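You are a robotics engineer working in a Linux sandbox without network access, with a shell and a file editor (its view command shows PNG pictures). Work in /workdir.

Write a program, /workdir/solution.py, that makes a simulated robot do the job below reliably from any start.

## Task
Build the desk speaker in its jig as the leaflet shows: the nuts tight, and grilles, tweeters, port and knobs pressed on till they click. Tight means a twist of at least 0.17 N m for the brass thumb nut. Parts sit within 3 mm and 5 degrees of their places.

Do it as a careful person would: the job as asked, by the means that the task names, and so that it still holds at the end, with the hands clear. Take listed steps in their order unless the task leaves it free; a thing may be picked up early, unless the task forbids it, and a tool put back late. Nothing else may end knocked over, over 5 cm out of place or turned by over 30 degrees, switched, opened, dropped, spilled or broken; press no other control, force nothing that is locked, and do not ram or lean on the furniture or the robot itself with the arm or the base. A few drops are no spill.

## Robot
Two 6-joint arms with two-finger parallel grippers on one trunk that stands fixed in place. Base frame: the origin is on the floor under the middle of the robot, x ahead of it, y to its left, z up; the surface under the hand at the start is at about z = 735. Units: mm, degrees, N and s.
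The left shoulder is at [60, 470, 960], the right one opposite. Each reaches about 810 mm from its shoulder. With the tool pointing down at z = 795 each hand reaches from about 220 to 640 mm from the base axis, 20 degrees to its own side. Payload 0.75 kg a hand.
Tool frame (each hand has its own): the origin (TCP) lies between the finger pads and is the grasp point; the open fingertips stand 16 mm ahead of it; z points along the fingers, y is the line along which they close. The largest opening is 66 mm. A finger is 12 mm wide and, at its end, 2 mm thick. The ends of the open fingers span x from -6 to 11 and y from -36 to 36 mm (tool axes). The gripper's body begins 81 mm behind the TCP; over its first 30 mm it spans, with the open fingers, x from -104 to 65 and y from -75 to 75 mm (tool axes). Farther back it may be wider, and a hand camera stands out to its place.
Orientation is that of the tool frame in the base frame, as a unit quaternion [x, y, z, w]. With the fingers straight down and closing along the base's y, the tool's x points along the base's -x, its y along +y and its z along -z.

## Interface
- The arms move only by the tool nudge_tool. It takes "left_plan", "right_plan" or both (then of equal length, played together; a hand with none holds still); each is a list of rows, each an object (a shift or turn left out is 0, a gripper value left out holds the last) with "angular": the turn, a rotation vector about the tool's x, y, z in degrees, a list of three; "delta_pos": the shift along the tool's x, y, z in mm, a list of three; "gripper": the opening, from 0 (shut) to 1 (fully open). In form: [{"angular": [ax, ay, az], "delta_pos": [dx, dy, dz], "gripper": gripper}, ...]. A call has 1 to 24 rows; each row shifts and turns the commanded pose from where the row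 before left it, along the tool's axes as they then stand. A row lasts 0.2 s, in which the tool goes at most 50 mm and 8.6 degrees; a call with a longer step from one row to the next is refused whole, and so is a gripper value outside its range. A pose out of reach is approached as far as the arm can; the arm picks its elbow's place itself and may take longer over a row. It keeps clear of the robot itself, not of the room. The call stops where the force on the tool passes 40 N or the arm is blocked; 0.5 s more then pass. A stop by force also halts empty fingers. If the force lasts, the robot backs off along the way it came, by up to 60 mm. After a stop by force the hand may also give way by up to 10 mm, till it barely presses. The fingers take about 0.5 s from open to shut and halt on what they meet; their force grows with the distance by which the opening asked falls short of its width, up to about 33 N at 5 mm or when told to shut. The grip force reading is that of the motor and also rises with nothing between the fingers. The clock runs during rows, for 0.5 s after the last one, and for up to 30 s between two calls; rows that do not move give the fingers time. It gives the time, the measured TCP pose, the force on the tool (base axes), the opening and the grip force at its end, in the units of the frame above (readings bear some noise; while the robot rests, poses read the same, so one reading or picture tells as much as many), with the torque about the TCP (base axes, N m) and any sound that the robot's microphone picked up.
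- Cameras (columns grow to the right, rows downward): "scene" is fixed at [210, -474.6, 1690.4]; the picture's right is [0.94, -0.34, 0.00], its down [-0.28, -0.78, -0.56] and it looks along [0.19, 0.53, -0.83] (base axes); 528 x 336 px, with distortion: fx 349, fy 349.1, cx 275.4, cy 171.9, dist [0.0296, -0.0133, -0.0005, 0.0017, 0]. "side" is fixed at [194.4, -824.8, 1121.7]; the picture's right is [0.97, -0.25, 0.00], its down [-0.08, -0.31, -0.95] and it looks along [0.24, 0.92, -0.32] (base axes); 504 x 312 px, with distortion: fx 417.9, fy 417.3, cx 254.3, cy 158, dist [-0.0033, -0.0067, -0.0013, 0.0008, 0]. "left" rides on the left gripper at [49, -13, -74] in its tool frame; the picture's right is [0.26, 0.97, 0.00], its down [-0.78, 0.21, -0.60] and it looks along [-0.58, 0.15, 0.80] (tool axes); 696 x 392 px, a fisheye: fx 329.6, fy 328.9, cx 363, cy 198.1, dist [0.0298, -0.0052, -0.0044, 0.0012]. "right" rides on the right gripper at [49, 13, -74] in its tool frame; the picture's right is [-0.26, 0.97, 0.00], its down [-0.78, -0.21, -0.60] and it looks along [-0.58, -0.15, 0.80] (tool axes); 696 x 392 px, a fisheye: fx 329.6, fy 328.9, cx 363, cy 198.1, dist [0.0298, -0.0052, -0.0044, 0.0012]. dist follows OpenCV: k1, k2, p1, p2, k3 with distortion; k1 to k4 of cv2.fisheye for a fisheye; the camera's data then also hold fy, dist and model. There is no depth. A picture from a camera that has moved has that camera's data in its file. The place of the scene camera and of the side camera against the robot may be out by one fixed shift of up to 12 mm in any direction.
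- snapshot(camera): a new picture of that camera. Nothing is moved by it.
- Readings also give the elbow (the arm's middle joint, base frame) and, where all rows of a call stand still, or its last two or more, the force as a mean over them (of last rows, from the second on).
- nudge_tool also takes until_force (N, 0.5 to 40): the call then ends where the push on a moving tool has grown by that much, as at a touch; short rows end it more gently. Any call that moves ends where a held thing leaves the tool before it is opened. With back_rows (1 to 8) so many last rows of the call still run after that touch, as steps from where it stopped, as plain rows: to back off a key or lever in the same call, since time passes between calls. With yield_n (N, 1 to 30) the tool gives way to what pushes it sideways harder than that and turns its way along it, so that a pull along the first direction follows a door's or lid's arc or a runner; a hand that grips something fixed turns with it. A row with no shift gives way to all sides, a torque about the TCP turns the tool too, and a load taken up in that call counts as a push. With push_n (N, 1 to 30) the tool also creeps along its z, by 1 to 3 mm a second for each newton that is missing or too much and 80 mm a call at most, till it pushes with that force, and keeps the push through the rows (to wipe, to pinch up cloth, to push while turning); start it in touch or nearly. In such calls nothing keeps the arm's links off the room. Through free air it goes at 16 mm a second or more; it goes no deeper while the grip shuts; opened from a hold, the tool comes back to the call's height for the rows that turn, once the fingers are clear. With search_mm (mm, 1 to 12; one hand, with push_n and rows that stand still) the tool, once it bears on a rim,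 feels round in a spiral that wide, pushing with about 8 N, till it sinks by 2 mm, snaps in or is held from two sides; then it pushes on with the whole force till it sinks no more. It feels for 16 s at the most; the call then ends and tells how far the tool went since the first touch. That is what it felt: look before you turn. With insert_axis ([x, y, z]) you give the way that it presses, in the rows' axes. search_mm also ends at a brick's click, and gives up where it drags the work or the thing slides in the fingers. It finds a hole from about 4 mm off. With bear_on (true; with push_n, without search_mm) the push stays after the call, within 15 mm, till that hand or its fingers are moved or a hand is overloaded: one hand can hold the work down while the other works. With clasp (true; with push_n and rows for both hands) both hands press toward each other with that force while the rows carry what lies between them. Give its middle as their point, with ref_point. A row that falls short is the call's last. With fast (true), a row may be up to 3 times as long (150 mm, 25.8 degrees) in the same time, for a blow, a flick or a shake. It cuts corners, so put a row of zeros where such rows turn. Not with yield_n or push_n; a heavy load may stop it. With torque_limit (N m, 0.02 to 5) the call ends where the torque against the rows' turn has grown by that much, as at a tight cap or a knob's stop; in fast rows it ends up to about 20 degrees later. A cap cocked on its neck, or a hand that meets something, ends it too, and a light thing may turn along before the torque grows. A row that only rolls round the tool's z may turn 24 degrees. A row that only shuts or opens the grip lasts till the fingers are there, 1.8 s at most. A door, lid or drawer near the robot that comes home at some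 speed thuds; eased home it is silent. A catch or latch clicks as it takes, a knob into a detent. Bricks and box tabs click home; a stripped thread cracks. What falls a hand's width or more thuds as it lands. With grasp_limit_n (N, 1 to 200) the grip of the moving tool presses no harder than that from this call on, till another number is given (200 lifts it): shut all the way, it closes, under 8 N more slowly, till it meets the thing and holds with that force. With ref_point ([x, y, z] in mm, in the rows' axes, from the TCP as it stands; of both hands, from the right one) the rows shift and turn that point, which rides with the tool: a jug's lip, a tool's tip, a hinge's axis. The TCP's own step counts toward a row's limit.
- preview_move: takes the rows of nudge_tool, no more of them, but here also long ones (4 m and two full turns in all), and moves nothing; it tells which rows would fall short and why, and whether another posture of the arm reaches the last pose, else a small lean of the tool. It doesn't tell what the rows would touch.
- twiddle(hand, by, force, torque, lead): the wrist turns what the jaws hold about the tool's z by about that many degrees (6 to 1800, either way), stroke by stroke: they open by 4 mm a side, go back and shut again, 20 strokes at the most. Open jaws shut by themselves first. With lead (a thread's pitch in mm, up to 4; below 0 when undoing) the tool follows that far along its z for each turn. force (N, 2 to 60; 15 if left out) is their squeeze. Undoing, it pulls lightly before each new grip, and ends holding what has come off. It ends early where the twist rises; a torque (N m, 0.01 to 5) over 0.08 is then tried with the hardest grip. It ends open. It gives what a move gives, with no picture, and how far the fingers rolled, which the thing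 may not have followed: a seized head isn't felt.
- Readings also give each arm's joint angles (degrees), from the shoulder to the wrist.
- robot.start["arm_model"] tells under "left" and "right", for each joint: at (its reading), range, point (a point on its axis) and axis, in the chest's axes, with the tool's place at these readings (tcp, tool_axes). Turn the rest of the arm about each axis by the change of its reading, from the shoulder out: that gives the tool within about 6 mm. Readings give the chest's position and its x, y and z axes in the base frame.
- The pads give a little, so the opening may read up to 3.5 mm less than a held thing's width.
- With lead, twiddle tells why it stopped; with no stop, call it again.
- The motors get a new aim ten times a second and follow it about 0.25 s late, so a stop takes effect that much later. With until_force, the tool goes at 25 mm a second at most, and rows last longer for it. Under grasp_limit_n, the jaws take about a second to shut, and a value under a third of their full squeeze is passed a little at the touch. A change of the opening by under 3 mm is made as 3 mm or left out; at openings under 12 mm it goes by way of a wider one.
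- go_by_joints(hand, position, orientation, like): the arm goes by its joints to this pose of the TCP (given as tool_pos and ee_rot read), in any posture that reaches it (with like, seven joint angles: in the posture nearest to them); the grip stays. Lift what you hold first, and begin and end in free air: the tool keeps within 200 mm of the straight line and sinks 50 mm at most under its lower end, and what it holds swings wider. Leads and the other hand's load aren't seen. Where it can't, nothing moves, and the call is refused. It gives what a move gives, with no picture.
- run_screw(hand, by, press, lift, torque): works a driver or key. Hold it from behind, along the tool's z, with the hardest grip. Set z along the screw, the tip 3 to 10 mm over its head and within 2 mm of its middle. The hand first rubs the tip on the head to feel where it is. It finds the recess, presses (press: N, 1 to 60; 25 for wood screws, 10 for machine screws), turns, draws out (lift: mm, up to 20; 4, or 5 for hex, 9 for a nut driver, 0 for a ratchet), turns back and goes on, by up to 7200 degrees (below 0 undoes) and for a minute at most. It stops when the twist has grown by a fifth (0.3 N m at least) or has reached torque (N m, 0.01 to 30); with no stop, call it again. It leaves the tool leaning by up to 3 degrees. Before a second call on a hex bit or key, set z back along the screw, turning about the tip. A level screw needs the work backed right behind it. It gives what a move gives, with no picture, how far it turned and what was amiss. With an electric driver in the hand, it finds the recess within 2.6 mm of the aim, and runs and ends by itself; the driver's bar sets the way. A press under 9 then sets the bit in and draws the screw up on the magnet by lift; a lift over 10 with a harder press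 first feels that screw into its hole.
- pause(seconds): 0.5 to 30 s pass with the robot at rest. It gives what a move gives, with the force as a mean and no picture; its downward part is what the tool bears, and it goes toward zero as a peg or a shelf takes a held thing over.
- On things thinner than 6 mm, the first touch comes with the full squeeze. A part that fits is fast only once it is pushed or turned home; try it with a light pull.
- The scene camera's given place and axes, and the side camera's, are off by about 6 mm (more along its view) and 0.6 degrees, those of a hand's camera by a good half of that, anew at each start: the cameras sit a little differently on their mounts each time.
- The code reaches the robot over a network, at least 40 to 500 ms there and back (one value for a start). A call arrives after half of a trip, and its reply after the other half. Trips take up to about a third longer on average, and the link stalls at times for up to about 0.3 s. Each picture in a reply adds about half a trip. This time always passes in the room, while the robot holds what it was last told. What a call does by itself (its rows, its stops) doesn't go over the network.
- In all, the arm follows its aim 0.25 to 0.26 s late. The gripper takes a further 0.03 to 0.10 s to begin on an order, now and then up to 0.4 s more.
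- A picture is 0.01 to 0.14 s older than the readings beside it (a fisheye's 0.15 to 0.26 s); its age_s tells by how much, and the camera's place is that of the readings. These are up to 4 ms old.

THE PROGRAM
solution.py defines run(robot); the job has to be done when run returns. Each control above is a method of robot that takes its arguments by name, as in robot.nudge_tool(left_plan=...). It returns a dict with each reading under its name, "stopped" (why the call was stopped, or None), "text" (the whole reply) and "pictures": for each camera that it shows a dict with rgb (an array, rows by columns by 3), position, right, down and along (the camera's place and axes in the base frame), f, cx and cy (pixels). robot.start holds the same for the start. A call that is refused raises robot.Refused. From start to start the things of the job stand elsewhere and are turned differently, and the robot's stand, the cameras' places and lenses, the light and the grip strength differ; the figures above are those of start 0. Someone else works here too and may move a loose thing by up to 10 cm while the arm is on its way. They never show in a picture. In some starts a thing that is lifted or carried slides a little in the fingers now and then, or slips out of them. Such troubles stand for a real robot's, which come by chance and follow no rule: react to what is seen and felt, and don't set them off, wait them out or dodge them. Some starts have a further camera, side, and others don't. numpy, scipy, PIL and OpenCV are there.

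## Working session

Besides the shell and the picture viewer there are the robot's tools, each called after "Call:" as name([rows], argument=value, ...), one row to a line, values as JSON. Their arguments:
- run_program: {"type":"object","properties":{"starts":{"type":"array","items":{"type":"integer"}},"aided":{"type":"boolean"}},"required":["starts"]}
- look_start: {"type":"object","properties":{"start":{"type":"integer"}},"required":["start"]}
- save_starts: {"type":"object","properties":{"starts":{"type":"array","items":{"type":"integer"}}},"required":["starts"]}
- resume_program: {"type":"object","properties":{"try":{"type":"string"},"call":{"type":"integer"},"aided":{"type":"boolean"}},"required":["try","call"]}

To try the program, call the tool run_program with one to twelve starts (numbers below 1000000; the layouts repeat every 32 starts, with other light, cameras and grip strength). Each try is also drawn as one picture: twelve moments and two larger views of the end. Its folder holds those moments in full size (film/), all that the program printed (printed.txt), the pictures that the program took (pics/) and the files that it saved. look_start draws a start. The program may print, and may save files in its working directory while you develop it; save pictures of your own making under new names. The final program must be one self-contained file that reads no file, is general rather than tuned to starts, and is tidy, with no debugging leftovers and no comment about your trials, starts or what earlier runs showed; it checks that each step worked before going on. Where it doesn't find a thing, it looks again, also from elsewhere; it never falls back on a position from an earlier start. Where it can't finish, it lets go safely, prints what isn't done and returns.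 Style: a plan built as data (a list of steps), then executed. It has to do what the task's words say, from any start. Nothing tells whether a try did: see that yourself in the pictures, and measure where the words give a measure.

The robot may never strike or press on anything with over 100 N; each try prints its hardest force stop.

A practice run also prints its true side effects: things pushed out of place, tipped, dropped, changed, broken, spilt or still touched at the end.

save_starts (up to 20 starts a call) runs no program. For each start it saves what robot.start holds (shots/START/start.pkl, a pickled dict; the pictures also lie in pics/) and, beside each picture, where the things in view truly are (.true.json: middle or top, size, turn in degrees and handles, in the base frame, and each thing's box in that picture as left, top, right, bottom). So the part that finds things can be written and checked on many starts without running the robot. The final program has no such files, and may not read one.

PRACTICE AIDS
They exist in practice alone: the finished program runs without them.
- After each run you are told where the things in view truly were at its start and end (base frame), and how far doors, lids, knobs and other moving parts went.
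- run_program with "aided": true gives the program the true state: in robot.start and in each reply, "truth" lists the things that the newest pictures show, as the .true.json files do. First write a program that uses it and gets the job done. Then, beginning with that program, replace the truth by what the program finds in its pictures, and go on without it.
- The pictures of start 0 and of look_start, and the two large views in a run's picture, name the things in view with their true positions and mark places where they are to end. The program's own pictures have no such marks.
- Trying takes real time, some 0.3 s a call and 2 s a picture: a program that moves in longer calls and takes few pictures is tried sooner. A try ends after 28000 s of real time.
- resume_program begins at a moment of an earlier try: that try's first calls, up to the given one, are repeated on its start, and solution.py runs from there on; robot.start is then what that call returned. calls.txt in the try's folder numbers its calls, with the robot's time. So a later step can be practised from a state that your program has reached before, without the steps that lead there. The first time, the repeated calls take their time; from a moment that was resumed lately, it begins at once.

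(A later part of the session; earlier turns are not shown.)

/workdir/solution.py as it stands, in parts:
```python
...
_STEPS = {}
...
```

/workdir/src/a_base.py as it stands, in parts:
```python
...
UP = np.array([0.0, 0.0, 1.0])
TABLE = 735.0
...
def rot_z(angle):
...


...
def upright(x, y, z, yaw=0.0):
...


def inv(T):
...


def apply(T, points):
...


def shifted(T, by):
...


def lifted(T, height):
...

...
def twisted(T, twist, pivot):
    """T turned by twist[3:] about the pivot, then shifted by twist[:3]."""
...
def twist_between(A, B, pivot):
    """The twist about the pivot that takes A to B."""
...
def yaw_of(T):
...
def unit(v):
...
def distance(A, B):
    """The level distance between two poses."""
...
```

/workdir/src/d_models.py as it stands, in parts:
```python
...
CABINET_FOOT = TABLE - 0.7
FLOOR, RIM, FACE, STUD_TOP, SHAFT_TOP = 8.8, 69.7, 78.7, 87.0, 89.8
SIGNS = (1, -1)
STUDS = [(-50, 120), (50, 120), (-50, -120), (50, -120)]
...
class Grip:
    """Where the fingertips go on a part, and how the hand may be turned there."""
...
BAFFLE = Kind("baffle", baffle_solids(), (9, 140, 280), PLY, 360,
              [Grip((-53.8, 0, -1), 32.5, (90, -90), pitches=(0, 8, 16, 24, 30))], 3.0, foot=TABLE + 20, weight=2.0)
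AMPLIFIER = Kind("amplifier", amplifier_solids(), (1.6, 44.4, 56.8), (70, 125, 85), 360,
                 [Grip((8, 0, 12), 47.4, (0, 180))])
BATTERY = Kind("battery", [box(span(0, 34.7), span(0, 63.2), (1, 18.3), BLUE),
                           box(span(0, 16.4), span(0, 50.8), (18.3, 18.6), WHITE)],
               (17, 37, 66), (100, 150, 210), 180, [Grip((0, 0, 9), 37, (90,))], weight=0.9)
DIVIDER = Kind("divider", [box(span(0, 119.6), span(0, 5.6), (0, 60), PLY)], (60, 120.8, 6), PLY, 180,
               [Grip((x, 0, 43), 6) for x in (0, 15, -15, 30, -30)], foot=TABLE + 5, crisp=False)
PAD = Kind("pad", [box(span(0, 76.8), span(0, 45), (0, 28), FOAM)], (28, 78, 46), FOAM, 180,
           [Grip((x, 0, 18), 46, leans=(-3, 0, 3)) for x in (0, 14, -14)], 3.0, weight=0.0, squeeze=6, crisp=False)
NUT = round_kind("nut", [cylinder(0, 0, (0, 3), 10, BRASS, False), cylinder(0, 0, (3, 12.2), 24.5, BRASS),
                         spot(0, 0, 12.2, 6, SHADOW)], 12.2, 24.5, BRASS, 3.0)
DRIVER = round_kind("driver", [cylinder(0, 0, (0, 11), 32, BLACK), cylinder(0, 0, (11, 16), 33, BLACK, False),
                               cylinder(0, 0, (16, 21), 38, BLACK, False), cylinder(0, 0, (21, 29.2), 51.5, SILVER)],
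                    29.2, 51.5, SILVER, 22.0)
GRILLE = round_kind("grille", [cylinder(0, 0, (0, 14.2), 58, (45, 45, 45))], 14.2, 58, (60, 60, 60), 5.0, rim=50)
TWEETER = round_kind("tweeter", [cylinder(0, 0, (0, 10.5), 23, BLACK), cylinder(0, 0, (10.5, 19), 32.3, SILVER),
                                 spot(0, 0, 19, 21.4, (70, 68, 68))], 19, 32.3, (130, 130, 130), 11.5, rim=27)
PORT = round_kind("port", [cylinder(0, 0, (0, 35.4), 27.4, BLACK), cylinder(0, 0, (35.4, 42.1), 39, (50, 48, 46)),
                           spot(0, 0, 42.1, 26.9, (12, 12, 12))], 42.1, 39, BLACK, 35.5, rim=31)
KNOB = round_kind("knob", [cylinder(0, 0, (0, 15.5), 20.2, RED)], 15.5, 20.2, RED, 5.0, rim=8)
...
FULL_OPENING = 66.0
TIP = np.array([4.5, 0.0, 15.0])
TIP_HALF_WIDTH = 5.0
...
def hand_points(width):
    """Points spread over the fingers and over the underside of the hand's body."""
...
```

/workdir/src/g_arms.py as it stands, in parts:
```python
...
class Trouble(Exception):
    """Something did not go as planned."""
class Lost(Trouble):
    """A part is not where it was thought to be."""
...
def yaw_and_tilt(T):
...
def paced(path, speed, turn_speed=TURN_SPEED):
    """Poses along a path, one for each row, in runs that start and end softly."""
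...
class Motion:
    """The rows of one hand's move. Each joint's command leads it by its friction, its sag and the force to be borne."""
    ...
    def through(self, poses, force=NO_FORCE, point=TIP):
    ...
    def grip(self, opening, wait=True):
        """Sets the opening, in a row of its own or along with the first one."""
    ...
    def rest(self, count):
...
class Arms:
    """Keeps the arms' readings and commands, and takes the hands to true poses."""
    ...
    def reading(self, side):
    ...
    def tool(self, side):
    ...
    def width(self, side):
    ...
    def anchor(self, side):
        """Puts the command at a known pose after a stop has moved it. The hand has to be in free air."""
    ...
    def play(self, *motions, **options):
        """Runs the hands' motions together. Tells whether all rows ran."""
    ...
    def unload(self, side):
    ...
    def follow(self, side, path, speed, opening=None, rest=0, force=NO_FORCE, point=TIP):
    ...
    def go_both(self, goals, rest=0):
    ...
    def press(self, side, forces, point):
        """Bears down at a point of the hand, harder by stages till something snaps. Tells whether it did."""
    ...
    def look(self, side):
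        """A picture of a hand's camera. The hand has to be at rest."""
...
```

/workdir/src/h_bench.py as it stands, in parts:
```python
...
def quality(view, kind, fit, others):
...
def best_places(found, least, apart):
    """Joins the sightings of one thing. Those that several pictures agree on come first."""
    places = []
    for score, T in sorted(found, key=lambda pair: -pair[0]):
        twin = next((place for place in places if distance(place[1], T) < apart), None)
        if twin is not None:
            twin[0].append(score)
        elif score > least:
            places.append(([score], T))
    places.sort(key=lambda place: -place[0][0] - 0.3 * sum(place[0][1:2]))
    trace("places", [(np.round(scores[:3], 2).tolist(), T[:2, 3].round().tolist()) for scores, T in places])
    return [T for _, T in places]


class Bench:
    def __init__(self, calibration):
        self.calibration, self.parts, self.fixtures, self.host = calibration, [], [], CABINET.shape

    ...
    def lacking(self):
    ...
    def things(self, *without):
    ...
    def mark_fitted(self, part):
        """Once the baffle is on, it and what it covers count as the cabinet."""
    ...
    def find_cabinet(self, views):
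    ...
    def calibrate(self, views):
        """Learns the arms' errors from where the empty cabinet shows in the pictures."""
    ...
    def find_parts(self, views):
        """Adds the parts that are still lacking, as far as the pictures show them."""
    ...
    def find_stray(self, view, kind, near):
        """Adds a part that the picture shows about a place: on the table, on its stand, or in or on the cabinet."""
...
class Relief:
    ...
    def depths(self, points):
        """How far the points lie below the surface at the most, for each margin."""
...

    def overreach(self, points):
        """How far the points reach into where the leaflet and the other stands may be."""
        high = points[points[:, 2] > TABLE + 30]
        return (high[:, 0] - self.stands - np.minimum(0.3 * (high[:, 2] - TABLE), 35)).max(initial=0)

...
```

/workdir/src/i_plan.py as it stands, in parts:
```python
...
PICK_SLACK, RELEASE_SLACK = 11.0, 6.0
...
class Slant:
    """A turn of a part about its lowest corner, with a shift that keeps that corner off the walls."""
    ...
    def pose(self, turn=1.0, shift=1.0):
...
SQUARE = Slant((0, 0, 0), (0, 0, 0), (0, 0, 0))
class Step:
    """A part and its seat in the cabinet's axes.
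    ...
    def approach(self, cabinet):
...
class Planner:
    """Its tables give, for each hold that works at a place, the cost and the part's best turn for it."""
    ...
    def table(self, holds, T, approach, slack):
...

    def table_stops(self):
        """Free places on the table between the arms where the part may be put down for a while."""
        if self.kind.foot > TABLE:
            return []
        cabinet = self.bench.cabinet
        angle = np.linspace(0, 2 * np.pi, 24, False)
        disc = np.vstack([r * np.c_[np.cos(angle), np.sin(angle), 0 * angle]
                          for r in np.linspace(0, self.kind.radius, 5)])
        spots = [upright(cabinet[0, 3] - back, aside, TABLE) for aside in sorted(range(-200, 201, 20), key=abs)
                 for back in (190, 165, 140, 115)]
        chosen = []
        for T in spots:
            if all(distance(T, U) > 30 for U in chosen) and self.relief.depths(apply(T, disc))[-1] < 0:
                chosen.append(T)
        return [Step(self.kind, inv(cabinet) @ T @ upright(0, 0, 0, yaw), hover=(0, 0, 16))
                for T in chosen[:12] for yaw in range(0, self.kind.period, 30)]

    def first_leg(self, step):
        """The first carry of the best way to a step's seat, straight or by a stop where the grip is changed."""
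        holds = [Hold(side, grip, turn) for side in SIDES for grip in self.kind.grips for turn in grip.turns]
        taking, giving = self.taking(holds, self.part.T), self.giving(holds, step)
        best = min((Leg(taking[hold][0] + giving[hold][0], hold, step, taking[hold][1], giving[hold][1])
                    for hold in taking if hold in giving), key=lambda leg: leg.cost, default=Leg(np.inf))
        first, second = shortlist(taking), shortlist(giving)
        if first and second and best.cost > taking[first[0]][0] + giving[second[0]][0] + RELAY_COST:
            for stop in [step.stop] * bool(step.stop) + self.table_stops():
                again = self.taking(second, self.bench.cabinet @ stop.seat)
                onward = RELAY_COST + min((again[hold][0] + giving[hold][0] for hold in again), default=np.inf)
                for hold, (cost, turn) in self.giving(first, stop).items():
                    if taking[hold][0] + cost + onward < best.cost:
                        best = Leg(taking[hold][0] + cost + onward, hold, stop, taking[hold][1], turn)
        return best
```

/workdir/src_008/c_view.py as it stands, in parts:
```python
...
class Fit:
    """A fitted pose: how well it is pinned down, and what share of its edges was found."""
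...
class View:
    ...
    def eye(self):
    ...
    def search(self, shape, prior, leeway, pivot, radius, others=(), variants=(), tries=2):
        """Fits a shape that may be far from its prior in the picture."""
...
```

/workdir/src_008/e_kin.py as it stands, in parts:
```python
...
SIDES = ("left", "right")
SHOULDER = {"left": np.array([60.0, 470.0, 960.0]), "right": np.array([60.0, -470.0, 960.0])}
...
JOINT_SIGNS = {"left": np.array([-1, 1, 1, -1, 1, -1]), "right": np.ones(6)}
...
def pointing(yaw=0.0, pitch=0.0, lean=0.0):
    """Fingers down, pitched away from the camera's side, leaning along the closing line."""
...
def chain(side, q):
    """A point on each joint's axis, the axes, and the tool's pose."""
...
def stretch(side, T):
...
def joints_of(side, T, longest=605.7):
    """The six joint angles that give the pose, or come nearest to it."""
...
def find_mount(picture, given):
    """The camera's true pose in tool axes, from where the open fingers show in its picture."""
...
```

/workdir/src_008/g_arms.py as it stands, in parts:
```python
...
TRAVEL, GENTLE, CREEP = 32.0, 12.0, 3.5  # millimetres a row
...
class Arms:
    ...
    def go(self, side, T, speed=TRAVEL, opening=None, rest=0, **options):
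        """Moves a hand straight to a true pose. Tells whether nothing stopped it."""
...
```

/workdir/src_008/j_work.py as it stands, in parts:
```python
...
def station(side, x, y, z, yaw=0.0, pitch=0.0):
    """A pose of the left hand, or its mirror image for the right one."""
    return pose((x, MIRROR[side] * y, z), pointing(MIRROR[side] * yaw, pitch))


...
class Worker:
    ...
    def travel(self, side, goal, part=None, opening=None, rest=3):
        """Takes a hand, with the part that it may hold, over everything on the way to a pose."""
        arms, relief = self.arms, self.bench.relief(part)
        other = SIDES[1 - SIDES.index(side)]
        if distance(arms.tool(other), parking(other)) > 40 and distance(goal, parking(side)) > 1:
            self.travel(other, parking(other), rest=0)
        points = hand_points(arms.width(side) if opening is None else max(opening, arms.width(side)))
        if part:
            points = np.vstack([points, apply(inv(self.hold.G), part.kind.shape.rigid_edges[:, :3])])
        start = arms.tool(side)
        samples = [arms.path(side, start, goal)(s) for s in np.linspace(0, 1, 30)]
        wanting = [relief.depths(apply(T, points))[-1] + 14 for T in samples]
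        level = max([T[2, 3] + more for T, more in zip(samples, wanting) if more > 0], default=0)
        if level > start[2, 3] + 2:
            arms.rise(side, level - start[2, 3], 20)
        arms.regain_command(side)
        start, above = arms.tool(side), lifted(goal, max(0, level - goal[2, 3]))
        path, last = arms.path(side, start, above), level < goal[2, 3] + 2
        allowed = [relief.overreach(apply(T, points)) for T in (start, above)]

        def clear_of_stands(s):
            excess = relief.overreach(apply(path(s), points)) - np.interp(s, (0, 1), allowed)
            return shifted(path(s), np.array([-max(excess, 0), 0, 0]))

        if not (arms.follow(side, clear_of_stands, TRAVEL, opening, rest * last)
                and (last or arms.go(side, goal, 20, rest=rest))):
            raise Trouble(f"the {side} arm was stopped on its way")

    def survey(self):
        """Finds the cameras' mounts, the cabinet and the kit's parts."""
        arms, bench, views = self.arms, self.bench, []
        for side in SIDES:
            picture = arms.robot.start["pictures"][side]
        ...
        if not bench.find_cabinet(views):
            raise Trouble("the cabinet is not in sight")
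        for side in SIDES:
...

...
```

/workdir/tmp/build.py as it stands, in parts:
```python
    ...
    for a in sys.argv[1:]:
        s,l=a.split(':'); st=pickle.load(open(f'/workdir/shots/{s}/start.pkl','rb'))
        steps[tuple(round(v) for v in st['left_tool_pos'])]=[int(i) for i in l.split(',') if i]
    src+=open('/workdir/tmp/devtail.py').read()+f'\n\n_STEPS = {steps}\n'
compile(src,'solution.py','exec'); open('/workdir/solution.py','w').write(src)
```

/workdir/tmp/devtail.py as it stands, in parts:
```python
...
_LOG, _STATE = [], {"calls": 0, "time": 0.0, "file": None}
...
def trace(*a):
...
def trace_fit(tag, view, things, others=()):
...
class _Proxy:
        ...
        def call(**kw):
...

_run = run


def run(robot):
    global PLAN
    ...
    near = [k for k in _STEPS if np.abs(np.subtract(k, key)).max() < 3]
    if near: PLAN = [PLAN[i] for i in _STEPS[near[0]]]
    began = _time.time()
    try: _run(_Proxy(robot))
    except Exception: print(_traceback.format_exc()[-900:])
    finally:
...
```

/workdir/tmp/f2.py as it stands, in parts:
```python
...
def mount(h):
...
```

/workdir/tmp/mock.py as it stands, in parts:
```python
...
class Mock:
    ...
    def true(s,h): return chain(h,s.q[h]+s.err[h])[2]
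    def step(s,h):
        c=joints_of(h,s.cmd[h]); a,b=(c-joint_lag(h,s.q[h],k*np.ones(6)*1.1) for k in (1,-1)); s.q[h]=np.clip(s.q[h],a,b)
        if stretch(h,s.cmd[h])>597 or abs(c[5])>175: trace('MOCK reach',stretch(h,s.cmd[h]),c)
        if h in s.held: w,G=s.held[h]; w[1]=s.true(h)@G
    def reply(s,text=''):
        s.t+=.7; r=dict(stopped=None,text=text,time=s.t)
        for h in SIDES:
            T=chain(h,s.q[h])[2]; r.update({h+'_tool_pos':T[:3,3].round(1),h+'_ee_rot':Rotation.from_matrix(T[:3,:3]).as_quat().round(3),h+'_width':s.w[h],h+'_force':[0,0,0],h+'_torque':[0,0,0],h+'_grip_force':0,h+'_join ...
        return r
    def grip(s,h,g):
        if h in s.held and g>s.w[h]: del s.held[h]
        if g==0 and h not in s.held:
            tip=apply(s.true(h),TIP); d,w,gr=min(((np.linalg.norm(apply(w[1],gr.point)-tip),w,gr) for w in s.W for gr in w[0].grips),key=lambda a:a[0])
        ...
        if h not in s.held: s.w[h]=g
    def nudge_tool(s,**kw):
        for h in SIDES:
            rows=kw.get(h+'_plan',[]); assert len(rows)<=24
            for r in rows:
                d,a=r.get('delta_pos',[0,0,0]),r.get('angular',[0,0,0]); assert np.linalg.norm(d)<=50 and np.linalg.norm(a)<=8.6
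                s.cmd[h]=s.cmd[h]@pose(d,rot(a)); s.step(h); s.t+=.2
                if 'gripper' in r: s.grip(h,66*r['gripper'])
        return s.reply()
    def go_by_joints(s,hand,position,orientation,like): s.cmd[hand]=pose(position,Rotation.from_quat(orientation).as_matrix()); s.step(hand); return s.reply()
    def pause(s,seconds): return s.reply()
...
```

```bash
cd /workdir/src && python - <<'EOF'
s=open('i_plan.py').read()
s=s.replace('''    def table_stops(self):
        """Free places on the table between the arms where the part may be put down for a while."""
        if self.kind.foot > TABLE:
            return []
        cabinet = self.bench.cabinet
''','''    def stops(self, step):
        """Where the part may be put down for a while: a free seat, or a free place on the table between the arms."""
        cabinet = self.bench.cabinet
        seats = [stop for stop in [step.stop]
                 if stop and all(distance(part.T, cabinet @ stop.seat) > 20 for part in self.bench.parts)]
        if self.kind.foot > TABLE:
            return seats
''')
s=s.replace('''        return [Step(self.kind, inv(cabinet) @ T @ upright(0, 0, 0, yaw), hover=(0, 0, 16))
                for T in chosen[:12] for yaw in range(0, self.kind.period, 30)]''','''        return seats + [Step(self.kind, inv(cabinet) @ T @ upright(0, 0, 0, yaw), hover=(0, 0, 14))
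                        for T in chosen[:12] for yaw in range(0, self.kind.period, 30)]''')
s=s.replace('for stop in [step.stop] * bool(step.stop) + self.table_stops():','for stop in self.stops(step):')
open('i_plan.py','w').write(s)
EOF
rm j_work.py k_run.py
cat > j_move.py <<'EOF'

# ---------------------------------------------------------------------------------------------
# Getting about, and looking
# ---------------------------------------------------------------------------------------------

MIRROR = {"left": 1, "right": -1}
LOOK_BACK = 58.0


def station(side, x, y, z, yaw=0.0, pitch=0.0):
    """A pose of the left hand, or its mirror image for the right one."""
    return pose((x, MIRROR[side] * y, z), pointing(MIRROR[side] * yaw, pitch))


def parking(side):
    return station(side, 330, 430, 1000)


def vantage(side, point, height, turn):
    """A pose from which a hand's camera looks down on a point of the table."""
    bearing = np.degrees(np.arctan2(*(point[:2] - SHOULDER[side][:2])[::-1])) + turn
    return pose(np.r_[point[:2], TABLE + height] - 0.4 * height * rot_z(bearing)[:, 0], pointing(bearing, -5))


def overlook(part, hold):
    """A pose behind the grasp from which the whole of the part shows between the open fingers."""
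    kind = part.kind
    along = apply(inv(hold.G), kind.shape.rigid_edges[:, :3])[:, 0]
    aside = np.clip(max(along.mean() + 10, along.max() - 22), 0, 55)
    return part.T @ hold.G @ pose((aside, 0, hold.grip.point[2] - kind.height - LOOK_BACK))


class Scout:
    """Moves the hands over the bench and keeps track of where things are."""

    def __init__(self, robot):
        self.arms = Arms(robot)
        self.calibration = self.arms.calibration
        self.bench = Bench(self.calibration)
        self.hold = None

    def travel(self, side, goal, part=None, opening=None, rest=3):
        """Takes a hand, with the part that it may hold, over everything on the way to a pose."""
        arms, relief = self.arms, self.bench.relief(part)
        other = SIDES[1 - SIDES.index(side)]
        if distance(arms.tool(other), parking(other)) > 40 and distance(goal, parking(side)) > 1:
            self.travel(other, parking(other), rest=0)
        points = hand_points(arms.width(side) if opening is None else max(opening, arms.width(side)))
        if part:
            points = np.vstack([points, apply(inv(self.hold.G), part.kind.shape.rigid_edges[:, :3])])
        start = arms.tool(side)
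        samples = [arms.path(side, start, goal)(s) for s in np.linspace(0, 1, 30)]
        wanting = [relief.depths(apply(T, points))[-1] + 14 for T in samples]
        level = max([T[2, 3] + more for T, more in zip(samples, wanting) if more > 0], default=0)
        if level > start[2, 3] + 2:
            arms.rise(side, level - start[2, 3], 20)
        arms.anchor(side)
        start, above = arms.tool(side), lifted(goal, max(0, level - goal[2, 3]))
        path, last = arms.path(side, start, above), level < goal[2, 3] + 2
        allowed = [relief.overreach(apply(T, points)) for T in (start, above)]

        def clear_of_stands(s):
            excess = relief.overreach(apply(path(s), points)) - np.interp(s, (0, 1), allowed)
            return shifted(path(s), np.array([-max(excess, 0), 0, 0]))

        if not (arms.follow(side, clear_of_stands, TRAVEL, opening, rest * last)
                and (last or arms.go(side, goal, 20, rest=rest))):
            raise Trouble(f"the {side} arm was stopped on its way")

    def survey(self):
        """Finds the cameras' mounts, the cabinet and the kit's parts."""
        arms, bench, views = self.arms, self.bench, []
        for side in SIDES:
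            picture = arms.robot.start["pictures"][side]
            self.calibration.mount[side], share = find_mount(picture, arms.given[side])
            trace("mount", side, share, twist_between(arms.given[side], self.calibration.mount[side], TIP))
            arms.anchor(side)
        for left, right in ((290, 290), (480, 100), (290, 290), (100, 480)):
            arms.go_both({"left": station("left", 350, left, 1035, 0, -14),
                          "right": station("right", 350, right, 1035, 0, -14)}, rest=3)
            if len(views) != 4 or left != right:
                views += [arms.look(side) for side in SIDES]
        if not bench.find_cabinet(views):
            raise Trouble("the cabinet is not in sight")
        for side in SIDES:
            x, y = bench.cabinet[:2, 3] * (1, MIRROR[side])
            self.travel(side, station(side, x + 30, y + 215, 985, -80))
            views.append(arms.look(side))
        bench.calibrate(views)
        bench.find_parts(views)
        trace("calibration", self.calibration.x)
        trace("lacking", [kind.name for kind in bench.lacking()])

    def look_for(self, kind, near=None):
        """Looks for a part of a kind about a place, and then all over the bench."""
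        grid = [self.bench.cabinet[:3, 3] + (x, y, 0) for x in (-150, 50) for y in range(-440, 441, 220)]
        if near is not None:
            grid = [near, near] + sorted(grid, key=lambda point: np.linalg.norm(point - near))
        for count, point in enumerate(grid):
            side = min(SIDES, key=lambda side: np.linalg.norm(point - SHOULDER[side]))
            self.arms.rise(side, max(0, TABLE + 130 - self.arms.tool(side)[2, 3]), 20)
            self.travel(side, vantage(side, point, 170, 35 * MIRROR[side] * (count % 2)), opening=FULL_OPENING)
            view = self.arms.look(side)
            found = self.bench.find_stray(view, kind, point)
            trace("look for", kind.name, point, found, self.bench.parts[-1].T[:3, 3])
            trace_fit("stray", view, self.bench.others()[-1:] * found)
            if found:
                return
        raise Trouble(f"no {kind.name} is to be seen")

    def sight(self, view, part, radius, leeway):
        """Finds a standing part near where it was. Tells whether the picture shows it there."""
        kind, others, T = part.kind, self.bench.things(part), part.T
        leeway = [leeway, leeway, 2.5, 0.5, 0.5, 0.01 if kind.round else leeway]
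        fit = view.search(kind.shape, T, leeway, apply(T, kind.middle), radius, others)
        score = quality(view, kind, fit, others) if fit.count else 0.0
        trace("sight", kind.name, fit.share, fit.count, score, twist_between(T, fit.T, T[:3, 3]))
        trace_fit("sight", view, [(kind.shape, fit.T)], others)
        if score < 0.25:
            return False
        ray = apply(fit.T, kind.level * UP) - view.eye
        higher = (fit.T - T)[2, 3]
        part.T = shifted(fit.T, ray / ray[2] * (0.6 * kind.crisp * np.clip(higher, -4, 4) - higher))
        return True

    def see_held(self, view, part):
        """Finds how the part sits in the fingers. Gives how far it has shifted and turned there."""
        hold, kind = self.hold, part.kind
        T, pads = view.tool @ inv(hold.G), apply(view.tool, TIP - 6 * UP)
        axes = np.kron(np.eye(2), view.tool[:3, :3])
        tight, loose = (axes @ np.diag(np.square(leeway)) @ axes.T
                        for leeway in ([1.2, 0.5, 1.2, 0.8, 1.0, 0.8], [4.0, 0.8, 5.0, 2.0, 9.0, 2.0]))
        best = Fit(T, share=0.3)
        if kind is not PAD:
            best = max(best, view.fit(kind.shape, T, tight, pads, (), (8, 5, 3, 2)), key=lambda fit: fit.share)
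            slid = max((view.fit(kind.shape, twisted(T, axes @ twist, pads), loose, pads, (), (12, 8, 5, 3, 2), T)
                        for twist in ([0] * 6, [0, 0, 4, 0, 0, 0], [0, 0, 0, 0, 7, 0], [0, 0, 0, 0, -7, 0])),
                       key=lambda fit: fit.share)
            trace("held", kind.name, best.share, best.count, axes.T @ twist_between(T, best.T, pads),
                  slid.share, axes.T @ twist_between(T, slid.T, pads))
            best = slid if slid.share > best.share + 0.12 else best
        hold.G, part.T = inv(best.T) @ view.tool, best.T
        return twist_between(T, best.T, pads)

    def see_host(self, view, *without):
        """Finds the cabinet in a picture. Gives the fit, or None."""
        shape, T, others = self.bench.host, self.bench.cabinet, self.bench.others(*without)
        fit = view.search(shape, T, [3, 3, 2.5, 0.7, 0.7, 1.0], apply(view.tool, TIP), 20, others)
        trace("host", fit.share, fit.count, twist_between(T, fit.T, apply(view.tool, TIP)))
        trace_fit("host", view, [(shape, fit.T)] + [
            pair for pair in others if np.linalg.norm(pair[1][:3, 3] - apply(view.tool, TIP)) < 90], others)
        return fit if fit.share > 0.35 and fit.count > 20 else None

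    def see_seated(self, view, part, seat):
        """Finds a part about a pose in the cabinet's axes. Gives its twist from there, or None."""
        kind, believed = part.kind, self.bench.cabinet
        host = kind is not BAFFLE and self.see_host(view, part)
        cabinet = host.T if host else believed
        others = [(shape, cabinet @ inv(believed) @ T) for shape, T in self.bench.things(part)]
        T = cabinet @ seat
        fit = max((view.fit(kind.shape, lifted(T, height), [3, 3, 4, 3, 3, 0.01 if kind.round else 3], None, others,
                            (8, 5, 3, 2), T) for height in (0, 6)), key=lambda fit: fit.share)
        score = quality(view, kind, fit, others) if fit.count else 0.0
        trace("seated", kind.name, fit.share, fit.count, score, twist_between(T, fit.T, apply(T, kind.middle)))
        trace_fit("seated", view, [(kind.shape, fit.T)], others)
        if score < 0.2:
            return None
        part.T = believed @ inv(cabinet) @ fit.T
        return twist_between(T, fit.T, apply(T, kind.middle))
EOF
cat > k_hand.py <<'EOF'


# ---------------------------------------------------------------------------------------------
# Taking a part, and feeling it into its seat
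# ---------------------------------------------------------------------------------------------

CAUGHT = 2.4  # a part that stays this far above where it was sent has caught on something
DIP = 5.0
SCRUB_FORCE, SCRUB_DRAG = 2.6, 2.0
LANES = (0, 1.5, 0, -1.5, -3, -1, 1, 3, 1, -2)


class Handler(Scout):
    @property
    def held(self):
        """The pose of the held part."""
        return self.arms.tool(self.hold.side) @ inv(self.hold.G)

    @property
    def foot(self):
        """The middle of the held part's underside, in tool axes."""
        return inv(self.hold.G)[:3, 3]

    def height_over(self, T):
        return (self.held - T)[2, 3]

    def carry(self, T, speed, rest=2):
        self.arms.go(self.hold.side, T @ self.hold.G, speed, rest=rest)

    def pick(self, part, leg):
        arms, hold, kind, side = self.arms, leg.hold, part.kind, leg.hold.side
        part.T = part.T @ leg.first_turn
        self.travel(side, overlook(part, hold), opening=FULL_OPENING)
        if not self.sight(arms.look(side), part, 30, 6.0):
            raise Lost("it is not where it was")
        depth = kind.height - hold.grip.point[2]
        arms.go(side, lifted(part.T @ hold.G, depth + 8), GENTLE, opening=hold.grip.width + PICK_SLACK, rest=3)
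        if kind.round and not self.sight(arms.look(side), part, 10, 2.0):
            raise Lost("it is not where it was")
        grasp = part.T @ hold.G
        arms.go(side, grasp, 2 * CREEP, rest=2)
        miss = (inv(grasp) @ arms.tool(side))[:3, 3]
        trace("down", miss)
        if miss[2] < -4:
            arms.rise(side, depth + 15)
            raise Lost("the fingers came down on something")
        arms.play(Motion(arms, side).grip(0), grasp_limit_n=kind.squeeze)
        trace("shut", arms.width(side), arms.reply[side + "_grip_force"], (inv(grasp) @ arms.tool(side))[:3, 3])
        if not 0.6 * hold.grip.width < arms.width(side) < hold.grip.width + 3:
            self.open_and_rise(side, max(hold.grip.width, arms.width(side)) + PICK_SLACK, depth + 15)
            raise Lost("the fingers missed it")
        hold.G, self.hold = leg.last_turn @ hold.G @ pose(miss * (1, 0, 1)), hold
        arms.load[side], arms.gripped[side] = (kind.weight, apply(inv(hold.G), kind.middle)), arms.width(side)
        arms.rise(side, 25)

    def open_and_rise(self, side, opening, height):
        """Eases off whatever the hand bears, opens it and lifts it clear."""
        arms = self.arms
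        arms.unload(side)
        here = arms.tool(side)
        motion = Motion(arms, side).to(here).rest(1).grip(opening)
        arms.play(motion.through(sum(paced(arms.path(side, here, lifted(here, height)), GENTLE), [])))

    def let_go(self, part):
        hold, part.T, self.hold = self.hold, self.held, None
        top = max(part.T[2, 3] + part.kind.height, self.bench.relief(part).top_under(part.T[:3, 3]))
        self.open_and_rise(hold.side, hold.grip.width + RELEASE_SLACK,
                           top + 10 - apply(self.arms.tool(hold.side), TIP)[2])

    def feed(self, target, floor, free=()):
        """Lowers the held part by steps to a height over a pose, with long ones through the free heights.

        Tells whether it got there without catching."""
        while True:
            height = self.height_over(target)
            stride = min(14, height - free[0]) if free and free[0] + 4.5 < height < free[1] else 4.5
            height = max(floor, height - stride)
            self.carry(lifted(target, height), max(CREEP, stride / 2))
            trace("feed", height, twist_between(target, self.held, target[:3, 3]))
            if self.height_over(target) > height + CAUGHT:
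                return False
            if height == floor:
                return True

    def scrub(self, target, radius, lanes=LANES):
        """Rubs the held part about on what it has caught on. Tells whether it sank.

        The arm is stiff only toward its shoulder, so the strokes go that way while their lane drifts aside."""
        side, caught = self.hold.side, self.height_over(target)
        out = unit((target[:3, 3] - SHOULDER[side]) * (1, 1, 0))
        aside = np.cross(UP, out)
        lane, bias = (self.held - target)[:3, 3] @ aside, 0.0
        for count, goal in enumerate(lanes):
            motion = Motion(self.arms, side)
            turn = upright(0, 0, 0, np.degrees(1.2 / radius) * np.sin(2.4 * count) if radius else 0)
            for row in range(9):
                way = (-1) ** (count + row // 3)
                swing = way * (2 * (row % 3) - 1) / 3 * (1.6 + 0.12 * count)
                T = shifted(target, swing * out + (bias + lane + (goal - lane) * (row + 1) / 9) * aside + caught * UP)
                motion.to(T @ turn @ self.hold.G, way * SCRUB_DRAG * out - SCRUB_FORCE * UP, self.foot)
            self.arms.play(motion)
            offset = (self.held - target)[:3, 3]
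            trace("scrub", goal, offset @ aside, offset @ out, offset[2], twist_between(target, self.held, target[:3, 3])[3:])
            if offset[2] < caught - 2:
                return True
            lane, bias = goal, np.clip(bias + 0.6 * (goal - offset @ aside), -4, 4)
        return False

    def work_down(self, kind, target, floor, enough, free=()):
        """Feeds the held part down, scrubbing where it catches above the height that is enough.

        Gives the pose that it then is over, or None where it doesn't go on."""
        while not self.feed(target, floor, free) and self.height_over(target) > enough:
            if not self.scrub(target, 0 if kind.round else kind.radius):
                return None
            target = shifted(target, (self.held - target)[:3, 3] * (1, 1, 0))
        return target

    def line_up(self, part, step):
        """Brings the held part to just over its first touch. Gives the pose that it is to be let go at, as seen."""
        seen = None
        for _ in range(4):
            view = self.arms.look(self.hold.side)
            self.see_held(view, part)
            fit = self.see_host(view)
            if fit and (seen is None or fit.count > seen.count / 2):
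                seen = fit
            if seen is None:
                raise Trouble("the cabinet does not show")
            ready = lifted(seen.T @ step.release @ step.slant.pose(), step.entry + 6)
            miss = twist_between(self.held, ready, ready[:3, 3])
            trace("line up", miss)
            if np.linalg.norm(miss[:2]) < 3 and -8 < miss[2] < 2.5 and np.linalg.norm(miss[3:]) < 2.0:
                break
            self.carry(ready, GENTLE, rest=3)
        return seen.T @ step.release

    def dip(self, part, step, target):
        """Puts the part's lowest corner in, leans that on the walls, and rights the part about it."""
        depth, slant = step.entry - DIP, step.slant
        if self.work_down(part.kind, target @ slant.pose(), depth, depth + CAUGHT) is None:
            return False
        push = -0.35 * unit(target[:3, :3] @ slant.shift * (1, 1, 0))
        shares = [(1, 0.5), (1, 0), (1, 0), (0.8, 0), (0.6, 0), (0.4, 0), (0.2, 0), (0, 0)]
        self.arms.play(Motion(self.arms, self.hold.side).through(
            [lifted(target @ slant.pose(*share), depth) @ self.hold.G for share in shares], push, self.foot).rest(2))
        trace("dipped", twist_between(target, self.held, target[:3, 3]))
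        return True

    def enter(self, part, step, target):
        """Works the part down into its seat. Gives the seat's pose as felt, or None where it doesn't go in."""
        if step.slant is not SQUARE and not self.dip(part, step, target):
            return None
        free = (8, step.entry - 7)
        if part.kind is DIVIDER:
            target = self.work_down(part.kind, target, step.entry - 16, step.entry - 13, free)
            if target is None or np.linalg.norm(self.see_held(self.arms.look(self.hold.side), part)[3:]) > 3:
                return None
        return self.work_down(part.kind, target, -2.0, min(6.5, 0.55 * step.entry), free)

    def insert(self, part, step):
        """Gets the held part into its seat, with a new look for each try."""
        for _ in range(3):
            aimed = self.line_up(part, step)
            target = self.enter(part, step, aimed)
            if target is not None:
                return target
            self.back_out(aimed, step)
        raise Trouble("it does not go in")

    def back_out(self, target, step):
        self.arms.rise(self.hold.side, step.entry + 12 - self.height_over(target), 2 * CREEP, rest=3)
EOF
cat > l_work.py <<'EOF'


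# ---------------------------------------------------------------------------------------------
# Fixing the parts
# ---------------------------------------------------------------------------------------------

GRIP_PRESSES, TIP_PRESSES = (11, 17), (14, 22, 28, 33)
RUNNING_PINCH = 2.2  # by this much the opening falls short of a nut while it runs freely
SEATED_TWIST, TIGHT_TWIST = 0.075, 0.27
MOST_TRIES = 9


class Builder(Handler):
    def set_down(self, part, step):
        self.see_held(self.arms.look(self.hold.side), part)
        target = self.bench.cabinet @ step.seat
        self.feed(target, -3.5, (4, 40))
        self.let_go(part)
        part.T = upright(*part.T[:2, 3], target[2, 3], yaw_of(part.T))

    def lay_in(self, part, step):
        self.insert(part, step)
        self.let_go(part)

    def click_in(self, part, step):
        """Pushes the part home in the grip, or else with the fingertips on its rim."""
        arms, side = self.arms, self.hold.side
        snaps = arms.snaps
        self.insert(part, step)
        if arms.snaps > snaps or arms.press(side, GRIP_PRESSES, self.foot):
            return self.let_go(part)
        R = arms.tool(side)[:3, :3]
        corner = TIP + np.array([TIP_HALF_WIDTH * np.clip(-R[2, 0] / 0.1, -1, 1), 0, 0])
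        self.let_go(part)
        arms.play(Motion(arms, side).grip(FULL_OPENING).rest(2))
        self.see_seated(arms.look(side), part, step.seat)
        top = pose(apply(part.T, part.kind.level * UP) - R @ corner, R)
        for _ in range(2):
            arms.go(side, lifted(top, 5), GENTLE, opening=part.kind.rim, rest=1)
            arms.go(side, lifted(top, -2.5), CREEP, rest=1)
            trace("on top", twist_between(top, arms.tool(side), apply(top, corner)), arms.width(side))
            snapped = arms.press(side, TIP_PRESSES, corner)
            arms.rise(side, 15)
            arms.anchor(side)
            if snapped:
                return
        raise Trouble("it does not click")

    def swing(self, motion, T, start, end, force=NO_FORCE):
        """Adds the rows that turn the hand clockwise about a nut at T, from one angle to another."""
        def path(s):
            return T @ upright(0, 0, 0, -start - s * (end - start)) @ self.hold.G
        speed = 22 - 0.2 * abs(self.hold.pitch)
        return motion.through(sum(paced(path, TRAVEL, speed), []), force, self.foot)

    def start_thread(self, part, step):
        """Turns the nut on its stud till it stands a light pull. Gives its seat's pose."""
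        arms, side, stroke = self.arms, self.hold.side, self.hold.stroke
        for _ in range(3):
            target = self.line_up(part, step)
            self.feed(target, 0)
            self.scrub(target, 0, LANES[:1])
            height = self.height_over(target)
            arms.play(self.swing(Motion(arms, side, True), lifted(target, height), 0, stroke, -SCRUB_FORCE * UP).rest(2))
            trace("first stroke", stroke, twist_between(target, self.held, target[:3, 3]), arms.twist(side))
            before = self.held
            self.carry(lifted(before, 7), CREEP)
            trace("pulled", self.height_over(before))
            if self.height_over(before) < 3.5:
                self.carry(before, CREEP)
                return shifted(target, (self.held - target)[:3, 3] * (1, 1, 0))
            self.back_out(target, step)
            arms.play(self.swing(Motion(arms, side, True), lifted(target, step.entry + 14), stroke, 0).rest(3))
        raise Trouble("its thread does not catch")

    def regrip(self, T, angle):
        """Opens the fingers and turns them back round the nut."""
        side = self.hold.side
        motion = Motion(self.arms, side, True).grip(self.hold.grip.width + PICK_SLACK)
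        self.arms.play(self.swing(motion, T, angle, 0).rest(2))

    def tighten(self, T):
        """Turns the nut on by small steps with the hardest grip. Gives the angle, and whether it got tight."""
        arms, side = self.arms, self.hold.side
        arms.play(Motion(arms, side).grip(0))
        angle, stride, twist = 0.0, 1.5, 0.0
        while angle + stride < self.hold.stroke and twist < TIGHT_TWIST:
            angle += stride
            arms.play(Motion(arms, side).to(T @ upright(0, 0, 0, -angle) @ self.hold.G).rest(1))
            rise, twist = arms.twist(side) - twist, arms.twist(side)
            trace("tighten", angle, twist, twist_between(T, self.held, T[:3, 3]), arms.width(side))
            stride = np.clip(stride * (TIGHT_TWIST + 0.02 - twist) / max(rise, 0.01), 0.6, min(2 * stride, 8))
        return angle, twist >= TIGHT_TWIST

    def screw_on(self, part, step):
        """Runs the nut down stroke by stroke in a light grip, then tightens it."""
        arms, hold, side = self.arms, self.hold, self.hold.side
        seat, angle, seated = self.start_thread(part, step), hold.stroke, False
        height = self.height_over(seat)
        hold.G = upright(0, 0, 0, yaw_of(hold.G @ inv(hold.grip.tool(0, hold.pitch, 0)))) @ hold.grip.tool(0, hold.pitch, 0)
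        arms.unload(side)
        for _ in range(5000 // hold.stroke):
            self.regrip(lifted(seat, height), angle)
            twist = self.see_seated(arms.look(side), part, lifted(step.seat, height))
            height = np.clip(height + (0 if twist is None else 0.7 * twist[2]), 0, step.entry)
            if seated:
                angle, tight = self.tighten(lifted(seat, height))
                if tight:
                    return self.let_go(part)
            else:
                motion = Motion(arms, side, True).grip(hold.grip.width - RUNNING_PINCH)
                arms.play(self.swing(motion, lifted(seat, height), 0, hold.stroke).rest(2))
                angle, seated = hold.stroke, arms.twist(side) > SEATED_TWIST
                trace("stroke", height, arms.twist(side), twist_between(seat, self.held, seat[:3, 3]), arms.width(side),
                      arms.reply[side + "_grip_force"])
        self.let_go(part)
        raise Trouble("it does not get tight")

    def check(self, part, step, hold):
        """Looks whether a part that was let go sits in its seat."""
        part.T = self.bench.cabinet @ step.seat
        self.travel(hold.side, overlook(part, hold), opening=FULL_OPENING)
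        twist = self.see_seated(self.arms.look(hold.side), part, step.seat)
        trace("CHECK", part.kind.name, twist)
        if step.finish == "lay_in" and twist is None:
            raise Lost("it is not in its seat")
        if step.finish == "lay_in" and (np.linalg.norm(twist[:3]) > 4.5 or np.linalg.norm(twist[3:]) > 5):
            raise Trouble("it sits askew")

    def choose(self, step):
        """The loose part that suits a step best, and its first carry."""
        if not self.bench.loose(step.kind):
            self.look_for(step.kind)
        seat = self.bench.cabinet @ step.seat
        part, leg = min(((part, Planner(self.bench, part).first_leg(step)) for part in self.bench.loose(step.kind)),
                        key=lambda pair: pair[1].cost + distance(pair[0].T, seat) / 300)
        if leg.hold is None:
            raise Trouble(f"the {step.kind.name} is out of reach")
        trace("LEG", step.kind.name, leg.cost, leg.step.finish, leg.hold.side, leg.hold.pitch, leg.hold.stroke, part.T[:3, 3],
              yaw_and_tilt(part.T @ leg.first_turn @ leg.hold.G)[0], (self.bench.cabinet @ leg.step.seat)[:3, 3],
              yaw_and_tilt(self.bench.cabinet @ leg.step.release @ leg.last_turn @ leg.hold.G)[0])
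        return part, leg

    def put_back(self, part, T):
        """Takes the held part back to where it was picked up."""
        T = T @ upright(0, 0, 0, 0)
        self.travel(self.hold.side, lifted(T, 25) @ self.hold.G, part)
        self.see_held(self.arms.look(self.hold.side), part)
        self.work_down(part.kind, T, -3.5, 6)
        self.let_go(part)
        part.T = T

    def attempt(self, part, leg):
        """One carry. A part that doesn't go in is put back."""
        self.pick(part, leg)
        source = part.T @ inv(leg.last_turn)
        try:
            self.travel(leg.hold.side, leg.step.approach(self.bench.cabinet) @ leg.hold.G, part)
            getattr(self, leg.step.finish)(part, leg.step)
        except Lost:
            raise
        except Trouble:
            if self.hold:
                self.put_back(part, source)
            raise
        if leg.step.finish != "set_down":
            self.check(part, leg.step, leg.hold)

    def fit(self, step):
        """Does one step of the plan, trying again where something goes wrong."""
        for _ in range(MOST_TRIES):
            part, leg = self.choose(step)
            try:
                self.attempt(part, leg)
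                if leg.step is step:
                    return self.bench.mark_fitted(part)
            except Lost as trouble:
                trace("LOST", step.kind.name, trouble)
                near, self.hold = (self.held if self.hold else part.T)[:3, 3], None
                self.bench.parts.remove(part)
                self.look_for(step.kind, near)
            except Trouble as trouble:
                trace("TROUBLE", step.kind.name, trouble)
        raise Trouble(f"the {step.kind.name} could not be fitted")

    def withdraw(self):
        for side in SIDES:
            self.travel(side, parking(side), rest=0)
EOF
cat > m_run.py <<'EOF'


# ---------------------------------------------------------------------------------------------
# The plan, in the leaflet's order
# ---------------------------------------------------------------------------------------------

# The fingers have room beside the battery only while they lean away from the near wall.
LEANING = Slant((18.5, 0, 0), (0, 12, 0), (-0.7, 0, 0))
DROPPED = Slant((0, 0, 0), (0, 0, 0), (0, 0, 7))
BATTERY_CORNER = Slant((18.5, 33, 0), (-4, 0, 0), (-2, -3, 0))
DIVIDER_CORNER = Slant((-60.4, 0, 0), (0, -5, 0), (3, 0, 0))

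PLAN = [
    Step(BATTERY, (-26, 0, FLOOR), 7.5, "lay_in", release=LEANING, slant=BATTERY_CORNER, hover=(0, 0, 28)),
    Step(AMPLIFIER, (31, 0, FLOOR), 9.0, "lay_in", hover=(-3, 0, 28)),
    Step(DIVIDER, (0, -42, FLOOR), 61.0, "lay_in", slant=DIVIDER_CORNER, stop=(0, 42, FLOOR)),
    Step(DIVIDER, (0, 42, FLOOR), 61.0, "lay_in", slant=DIVIDER_CORNER),
    Step(PAD, (0, -84.5, FLOOR), 54.0, "lay_in", release=DROPPED, stop=(0, 84.5, FLOOR)),
    Step(PAD, (0, 84.5, FLOOR), 54.0, "lay_in", release=DROPPED),
    Step(BAFFLE, (0, 0, RIM), 20.0, "lay_in", hover=(42, 0, 9)),
    *[Step(NUT, (x, y, FACE), 8.3, "screw_on", hover=(0, 0, 22)) for x, y in STUDS],
    *[Step(DRIVER, (-18, y, FACE - 21), 21.0, "lay_in") for y in (78, -78)],
    *[Step(GRILLE, (-18, y, FACE), 9.0, "click_in") for y in (78, -78)],
    Step(PORT, (-26, 0, FACE - 35.4), 35.4, "click_in"),
    *[Step(TWEETER, (38, y, FACE - 10.5), 10.5, "click_in") for y in (78, -78)],
    *[Step(KNOB, (39, y, FACE + 1), 10.0, "click_in") for y in (16, -16)],
]


def run(robot):
    builder = Builder(robot)
    builder.survey()
    for step in PLAN:
        try:
            builder.fit(step)
        except Trouble as trouble:
            print(trouble)
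    builder.withdraw()
EOF
python - <<'EOF'
s=open('/workdir/src/h_bench.py').read()
s=s.replace('''    def overreach(self, points):''','''    def top_under(self, point):
        """The height of the highest thing within a hand's breadth of a point."""
        return float(self.depths(point * (1, 1, 0) + np.array([(x, y, 0) for x in (-40, 0, 40) for y in (-40, 0, 40)]))[-1])

    def overreach(self, points):''')
open('/workdir/src/h_bench.py','w').write(s)
EOF
```

```text
(no output)
```

```bash
cd /workdir && python - <<'EOF'
s=open('src/l_work.py').read()
old=s[s.index("        if arms.snaps > snaps or arms.press(side, GRIP_PRESSES"):s.index("        for _ in range(2):\n            arms.go(side, lifted(top, 5)")]
new='''        R = arms.tool(side)[:3, :3]
        corner = TIP + np.array([TIP_HALF_WIDTH * np.clip(-R[2, 0] / 0.1, -1, 1), 0, 0])
        top = pose(apply(self.held, part.kind.level * UP) - R @ corner, R)
        snapped = arms.snaps > snaps or arms.press(side, GRIP_PRESSES, self.foot)
        self.let_go(part)
        if snapped:
            return
        trace("unsnapped", arms.play(Motion(arms, side).rest(2)), self.see_seated(arms.look(side), part, step.seat))
'''
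s=s.replace(old,new)
s=s.replace("        T = T @ upright(0, 0, 0, 0)\n","")
open('src/l_work.py','w').write(s)

s=open('tmp/build.py').read()
s=s.replace("s,l=a.split(':');","s,l,*v=a.split(':');").replace("=[int(i) for i in l.split(',') if i]","=([int(i) for i in l.split(',') if i] if l!='all' else list(range(20)),v)")
open('tmp/build.py','w').write(s)
s=open('tmp/devtail.py').read()
s=s.replace("    if near: PLAN = [PLAN[i] for i in _STEPS[near[0]]]\n","    if near:\n        PLAN = [PLAN[i] for i in _STEPS[near[0]][0]]\n        for name in _STEPS[near[0]][1]: globals()['_variant_' + name]()\n")
s=s.replace("_run = run\n",'''def _variant_shaft():
    AMPLIFIER.grips = [Grip((8, s * 16, 62), 6, range(0, 360, 30)) for s in SIGNS]


def _variant_search():
    own = Handler.scrub

    def scrub(self, target, radius, lanes=LANES):
        if len(lanes) < 2: return own(self, target, radius, lanes)
        arms, side, caught = self.arms, self.hold.side, self.height_over(target)
        axis = (arms.tool(side)[:3, :3].T @ -UP).round(3).tolist()
        arms.call("nudge_tool", **{side + "_plan": [{}] * 3}, push_n=8, search_mm=4, insert_axis=axis)
        arms.aim[side], arms.anchored[side] = arms.reading(side), False
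        trace("searched", caught, twist_between(target, self.held, target[:3, 3]))
        return self.height_over(target) < caught - 2
    Handler.scrub = scrub


def _variant_strip():
    own = Builder.tighten

    def tighten(self, T):
        angle, tight = own(self, T)
        if tight and not _STATE.get("stripped"):
            _STATE["stripped"], arms, side = True, self.arms, self.hold.side
            for _ in range(14):
                if angle + 3 > self.hold.stroke: break
                angle += 3
                arms.play(Motion(arms, side).to(T @ upright(0, 0, 0, -angle) @ self.hold.G).rest(1))
                trace("overtighten", angle, arms.twist(side), twist_between(T, self.held, T[:3, 3]), arms.width(side))
        return angle, tight
    Builder.tighten = tighten


_run = run
''')
open('tmp/devtail.py','w').write(s)

s=open('tmp/mock.py').read()
s=s.replace("h+'_torque':[0,0,0]","h+'_torque':[0,0,s.tq()]").replace("h+'_joint angles':[0]*7","h+'_joint angles':np.insert(s.q[h]*JOINT_SIGNS[h],2,0).round(1)")
s=s.replace("    def reply(s,text=''):","    def tq(s): return float(np.random.choice([0.02,0.02,0.1,0.3]))\n    def reply(s,text=''):")
s=s.replace("assert np.linalg.norm(d)<=50 and np.linalg.norm(a)<=8.6","k=3 if kw.get('fast') else 1; assert np.linalg.norm(d)<=50*k and np.linalg.norm(a)<=8.6*k")
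s=s.replace("        return s.reply()\n    def go_by","        return s.reply('snap' if s.snap else '')\n    def go_by")
s=s.replace("    def nudge_tool(s,**kw):\n","    def nudge_tool(s,**kw):\n        s.snap=False\n")
s=s.replace("c=joints_of(h,s.cmd[h]); a,b=","c=joints_of(h,s.cmd[h]); old=s.q[h].copy(); a,b=")
s=s.replace("        if stretch(h,s.cmd[h])>597","""        if h in s.held:
            k=s.held[h][0][0]; U=inv(s.C)@s.true(h)@s.held[h][1]; U0=inv(s.C)@chain(h,old+s.err[h])[2]@s.held[h][1]
            if abs(U[0,3])<70 and abs(U[1,3])<140:
                low={NUT:FACE+7,GRILLE:FACE+1,PORT:FACE-33,TWEETER:FACE-8,KNOB:FACE+3}.get(k,-99)
                if U[2,3]<low and U[2,3]<U0[2,3]: s.q[h]=old; s.snap|=np.random.rand()<.05
                if k is NUT and U[2,3]>U0[2,3]+.3 and U0[2,3]<FACE+11 and s.t-s.__dict__.get('fast_t',-99)<4: s.q[h]=old
        if stretch(h,s.cmd[h])>597""")
s=s.replace("        s.snap=False\n","        s.snap=False\n        if kw.get('fast'): s.fast_t=s.t\n")
s=s.replace("        return s.reply('snap' if s.snap else '')","        s.snap|=any(apply(s.true(h),TIP)[2]<CABINET_FOOT+FACE-8 and h not in s.held and abs(s.true(h)[1,3]-s.C[1,3])<140 and abs(s.true(h)[0,3]-s.C[0,3])<80 for h in SIDES)\n        return s.reply('snap' if s.snap else '')")
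s=s.replace("if g==0 and h not in s.held:","if g==0 and h not in s.held:")
open('tmp/mock.py','w').write(s)
EOF
python tmp/build.py && time python tmp/mock.py 0; grep -c . /tmp/mock/trace.txt; grep "LEG\|LOST\|TROUBLE\|CHECK\|lacking\|MOCK" /tmp/mock/trace.txt | cut -c1-170 | head -70
```

```text
Still running in the background as job /tmp/bash_jobs.1000/96e61dd9aa96 (pid 5117).
```

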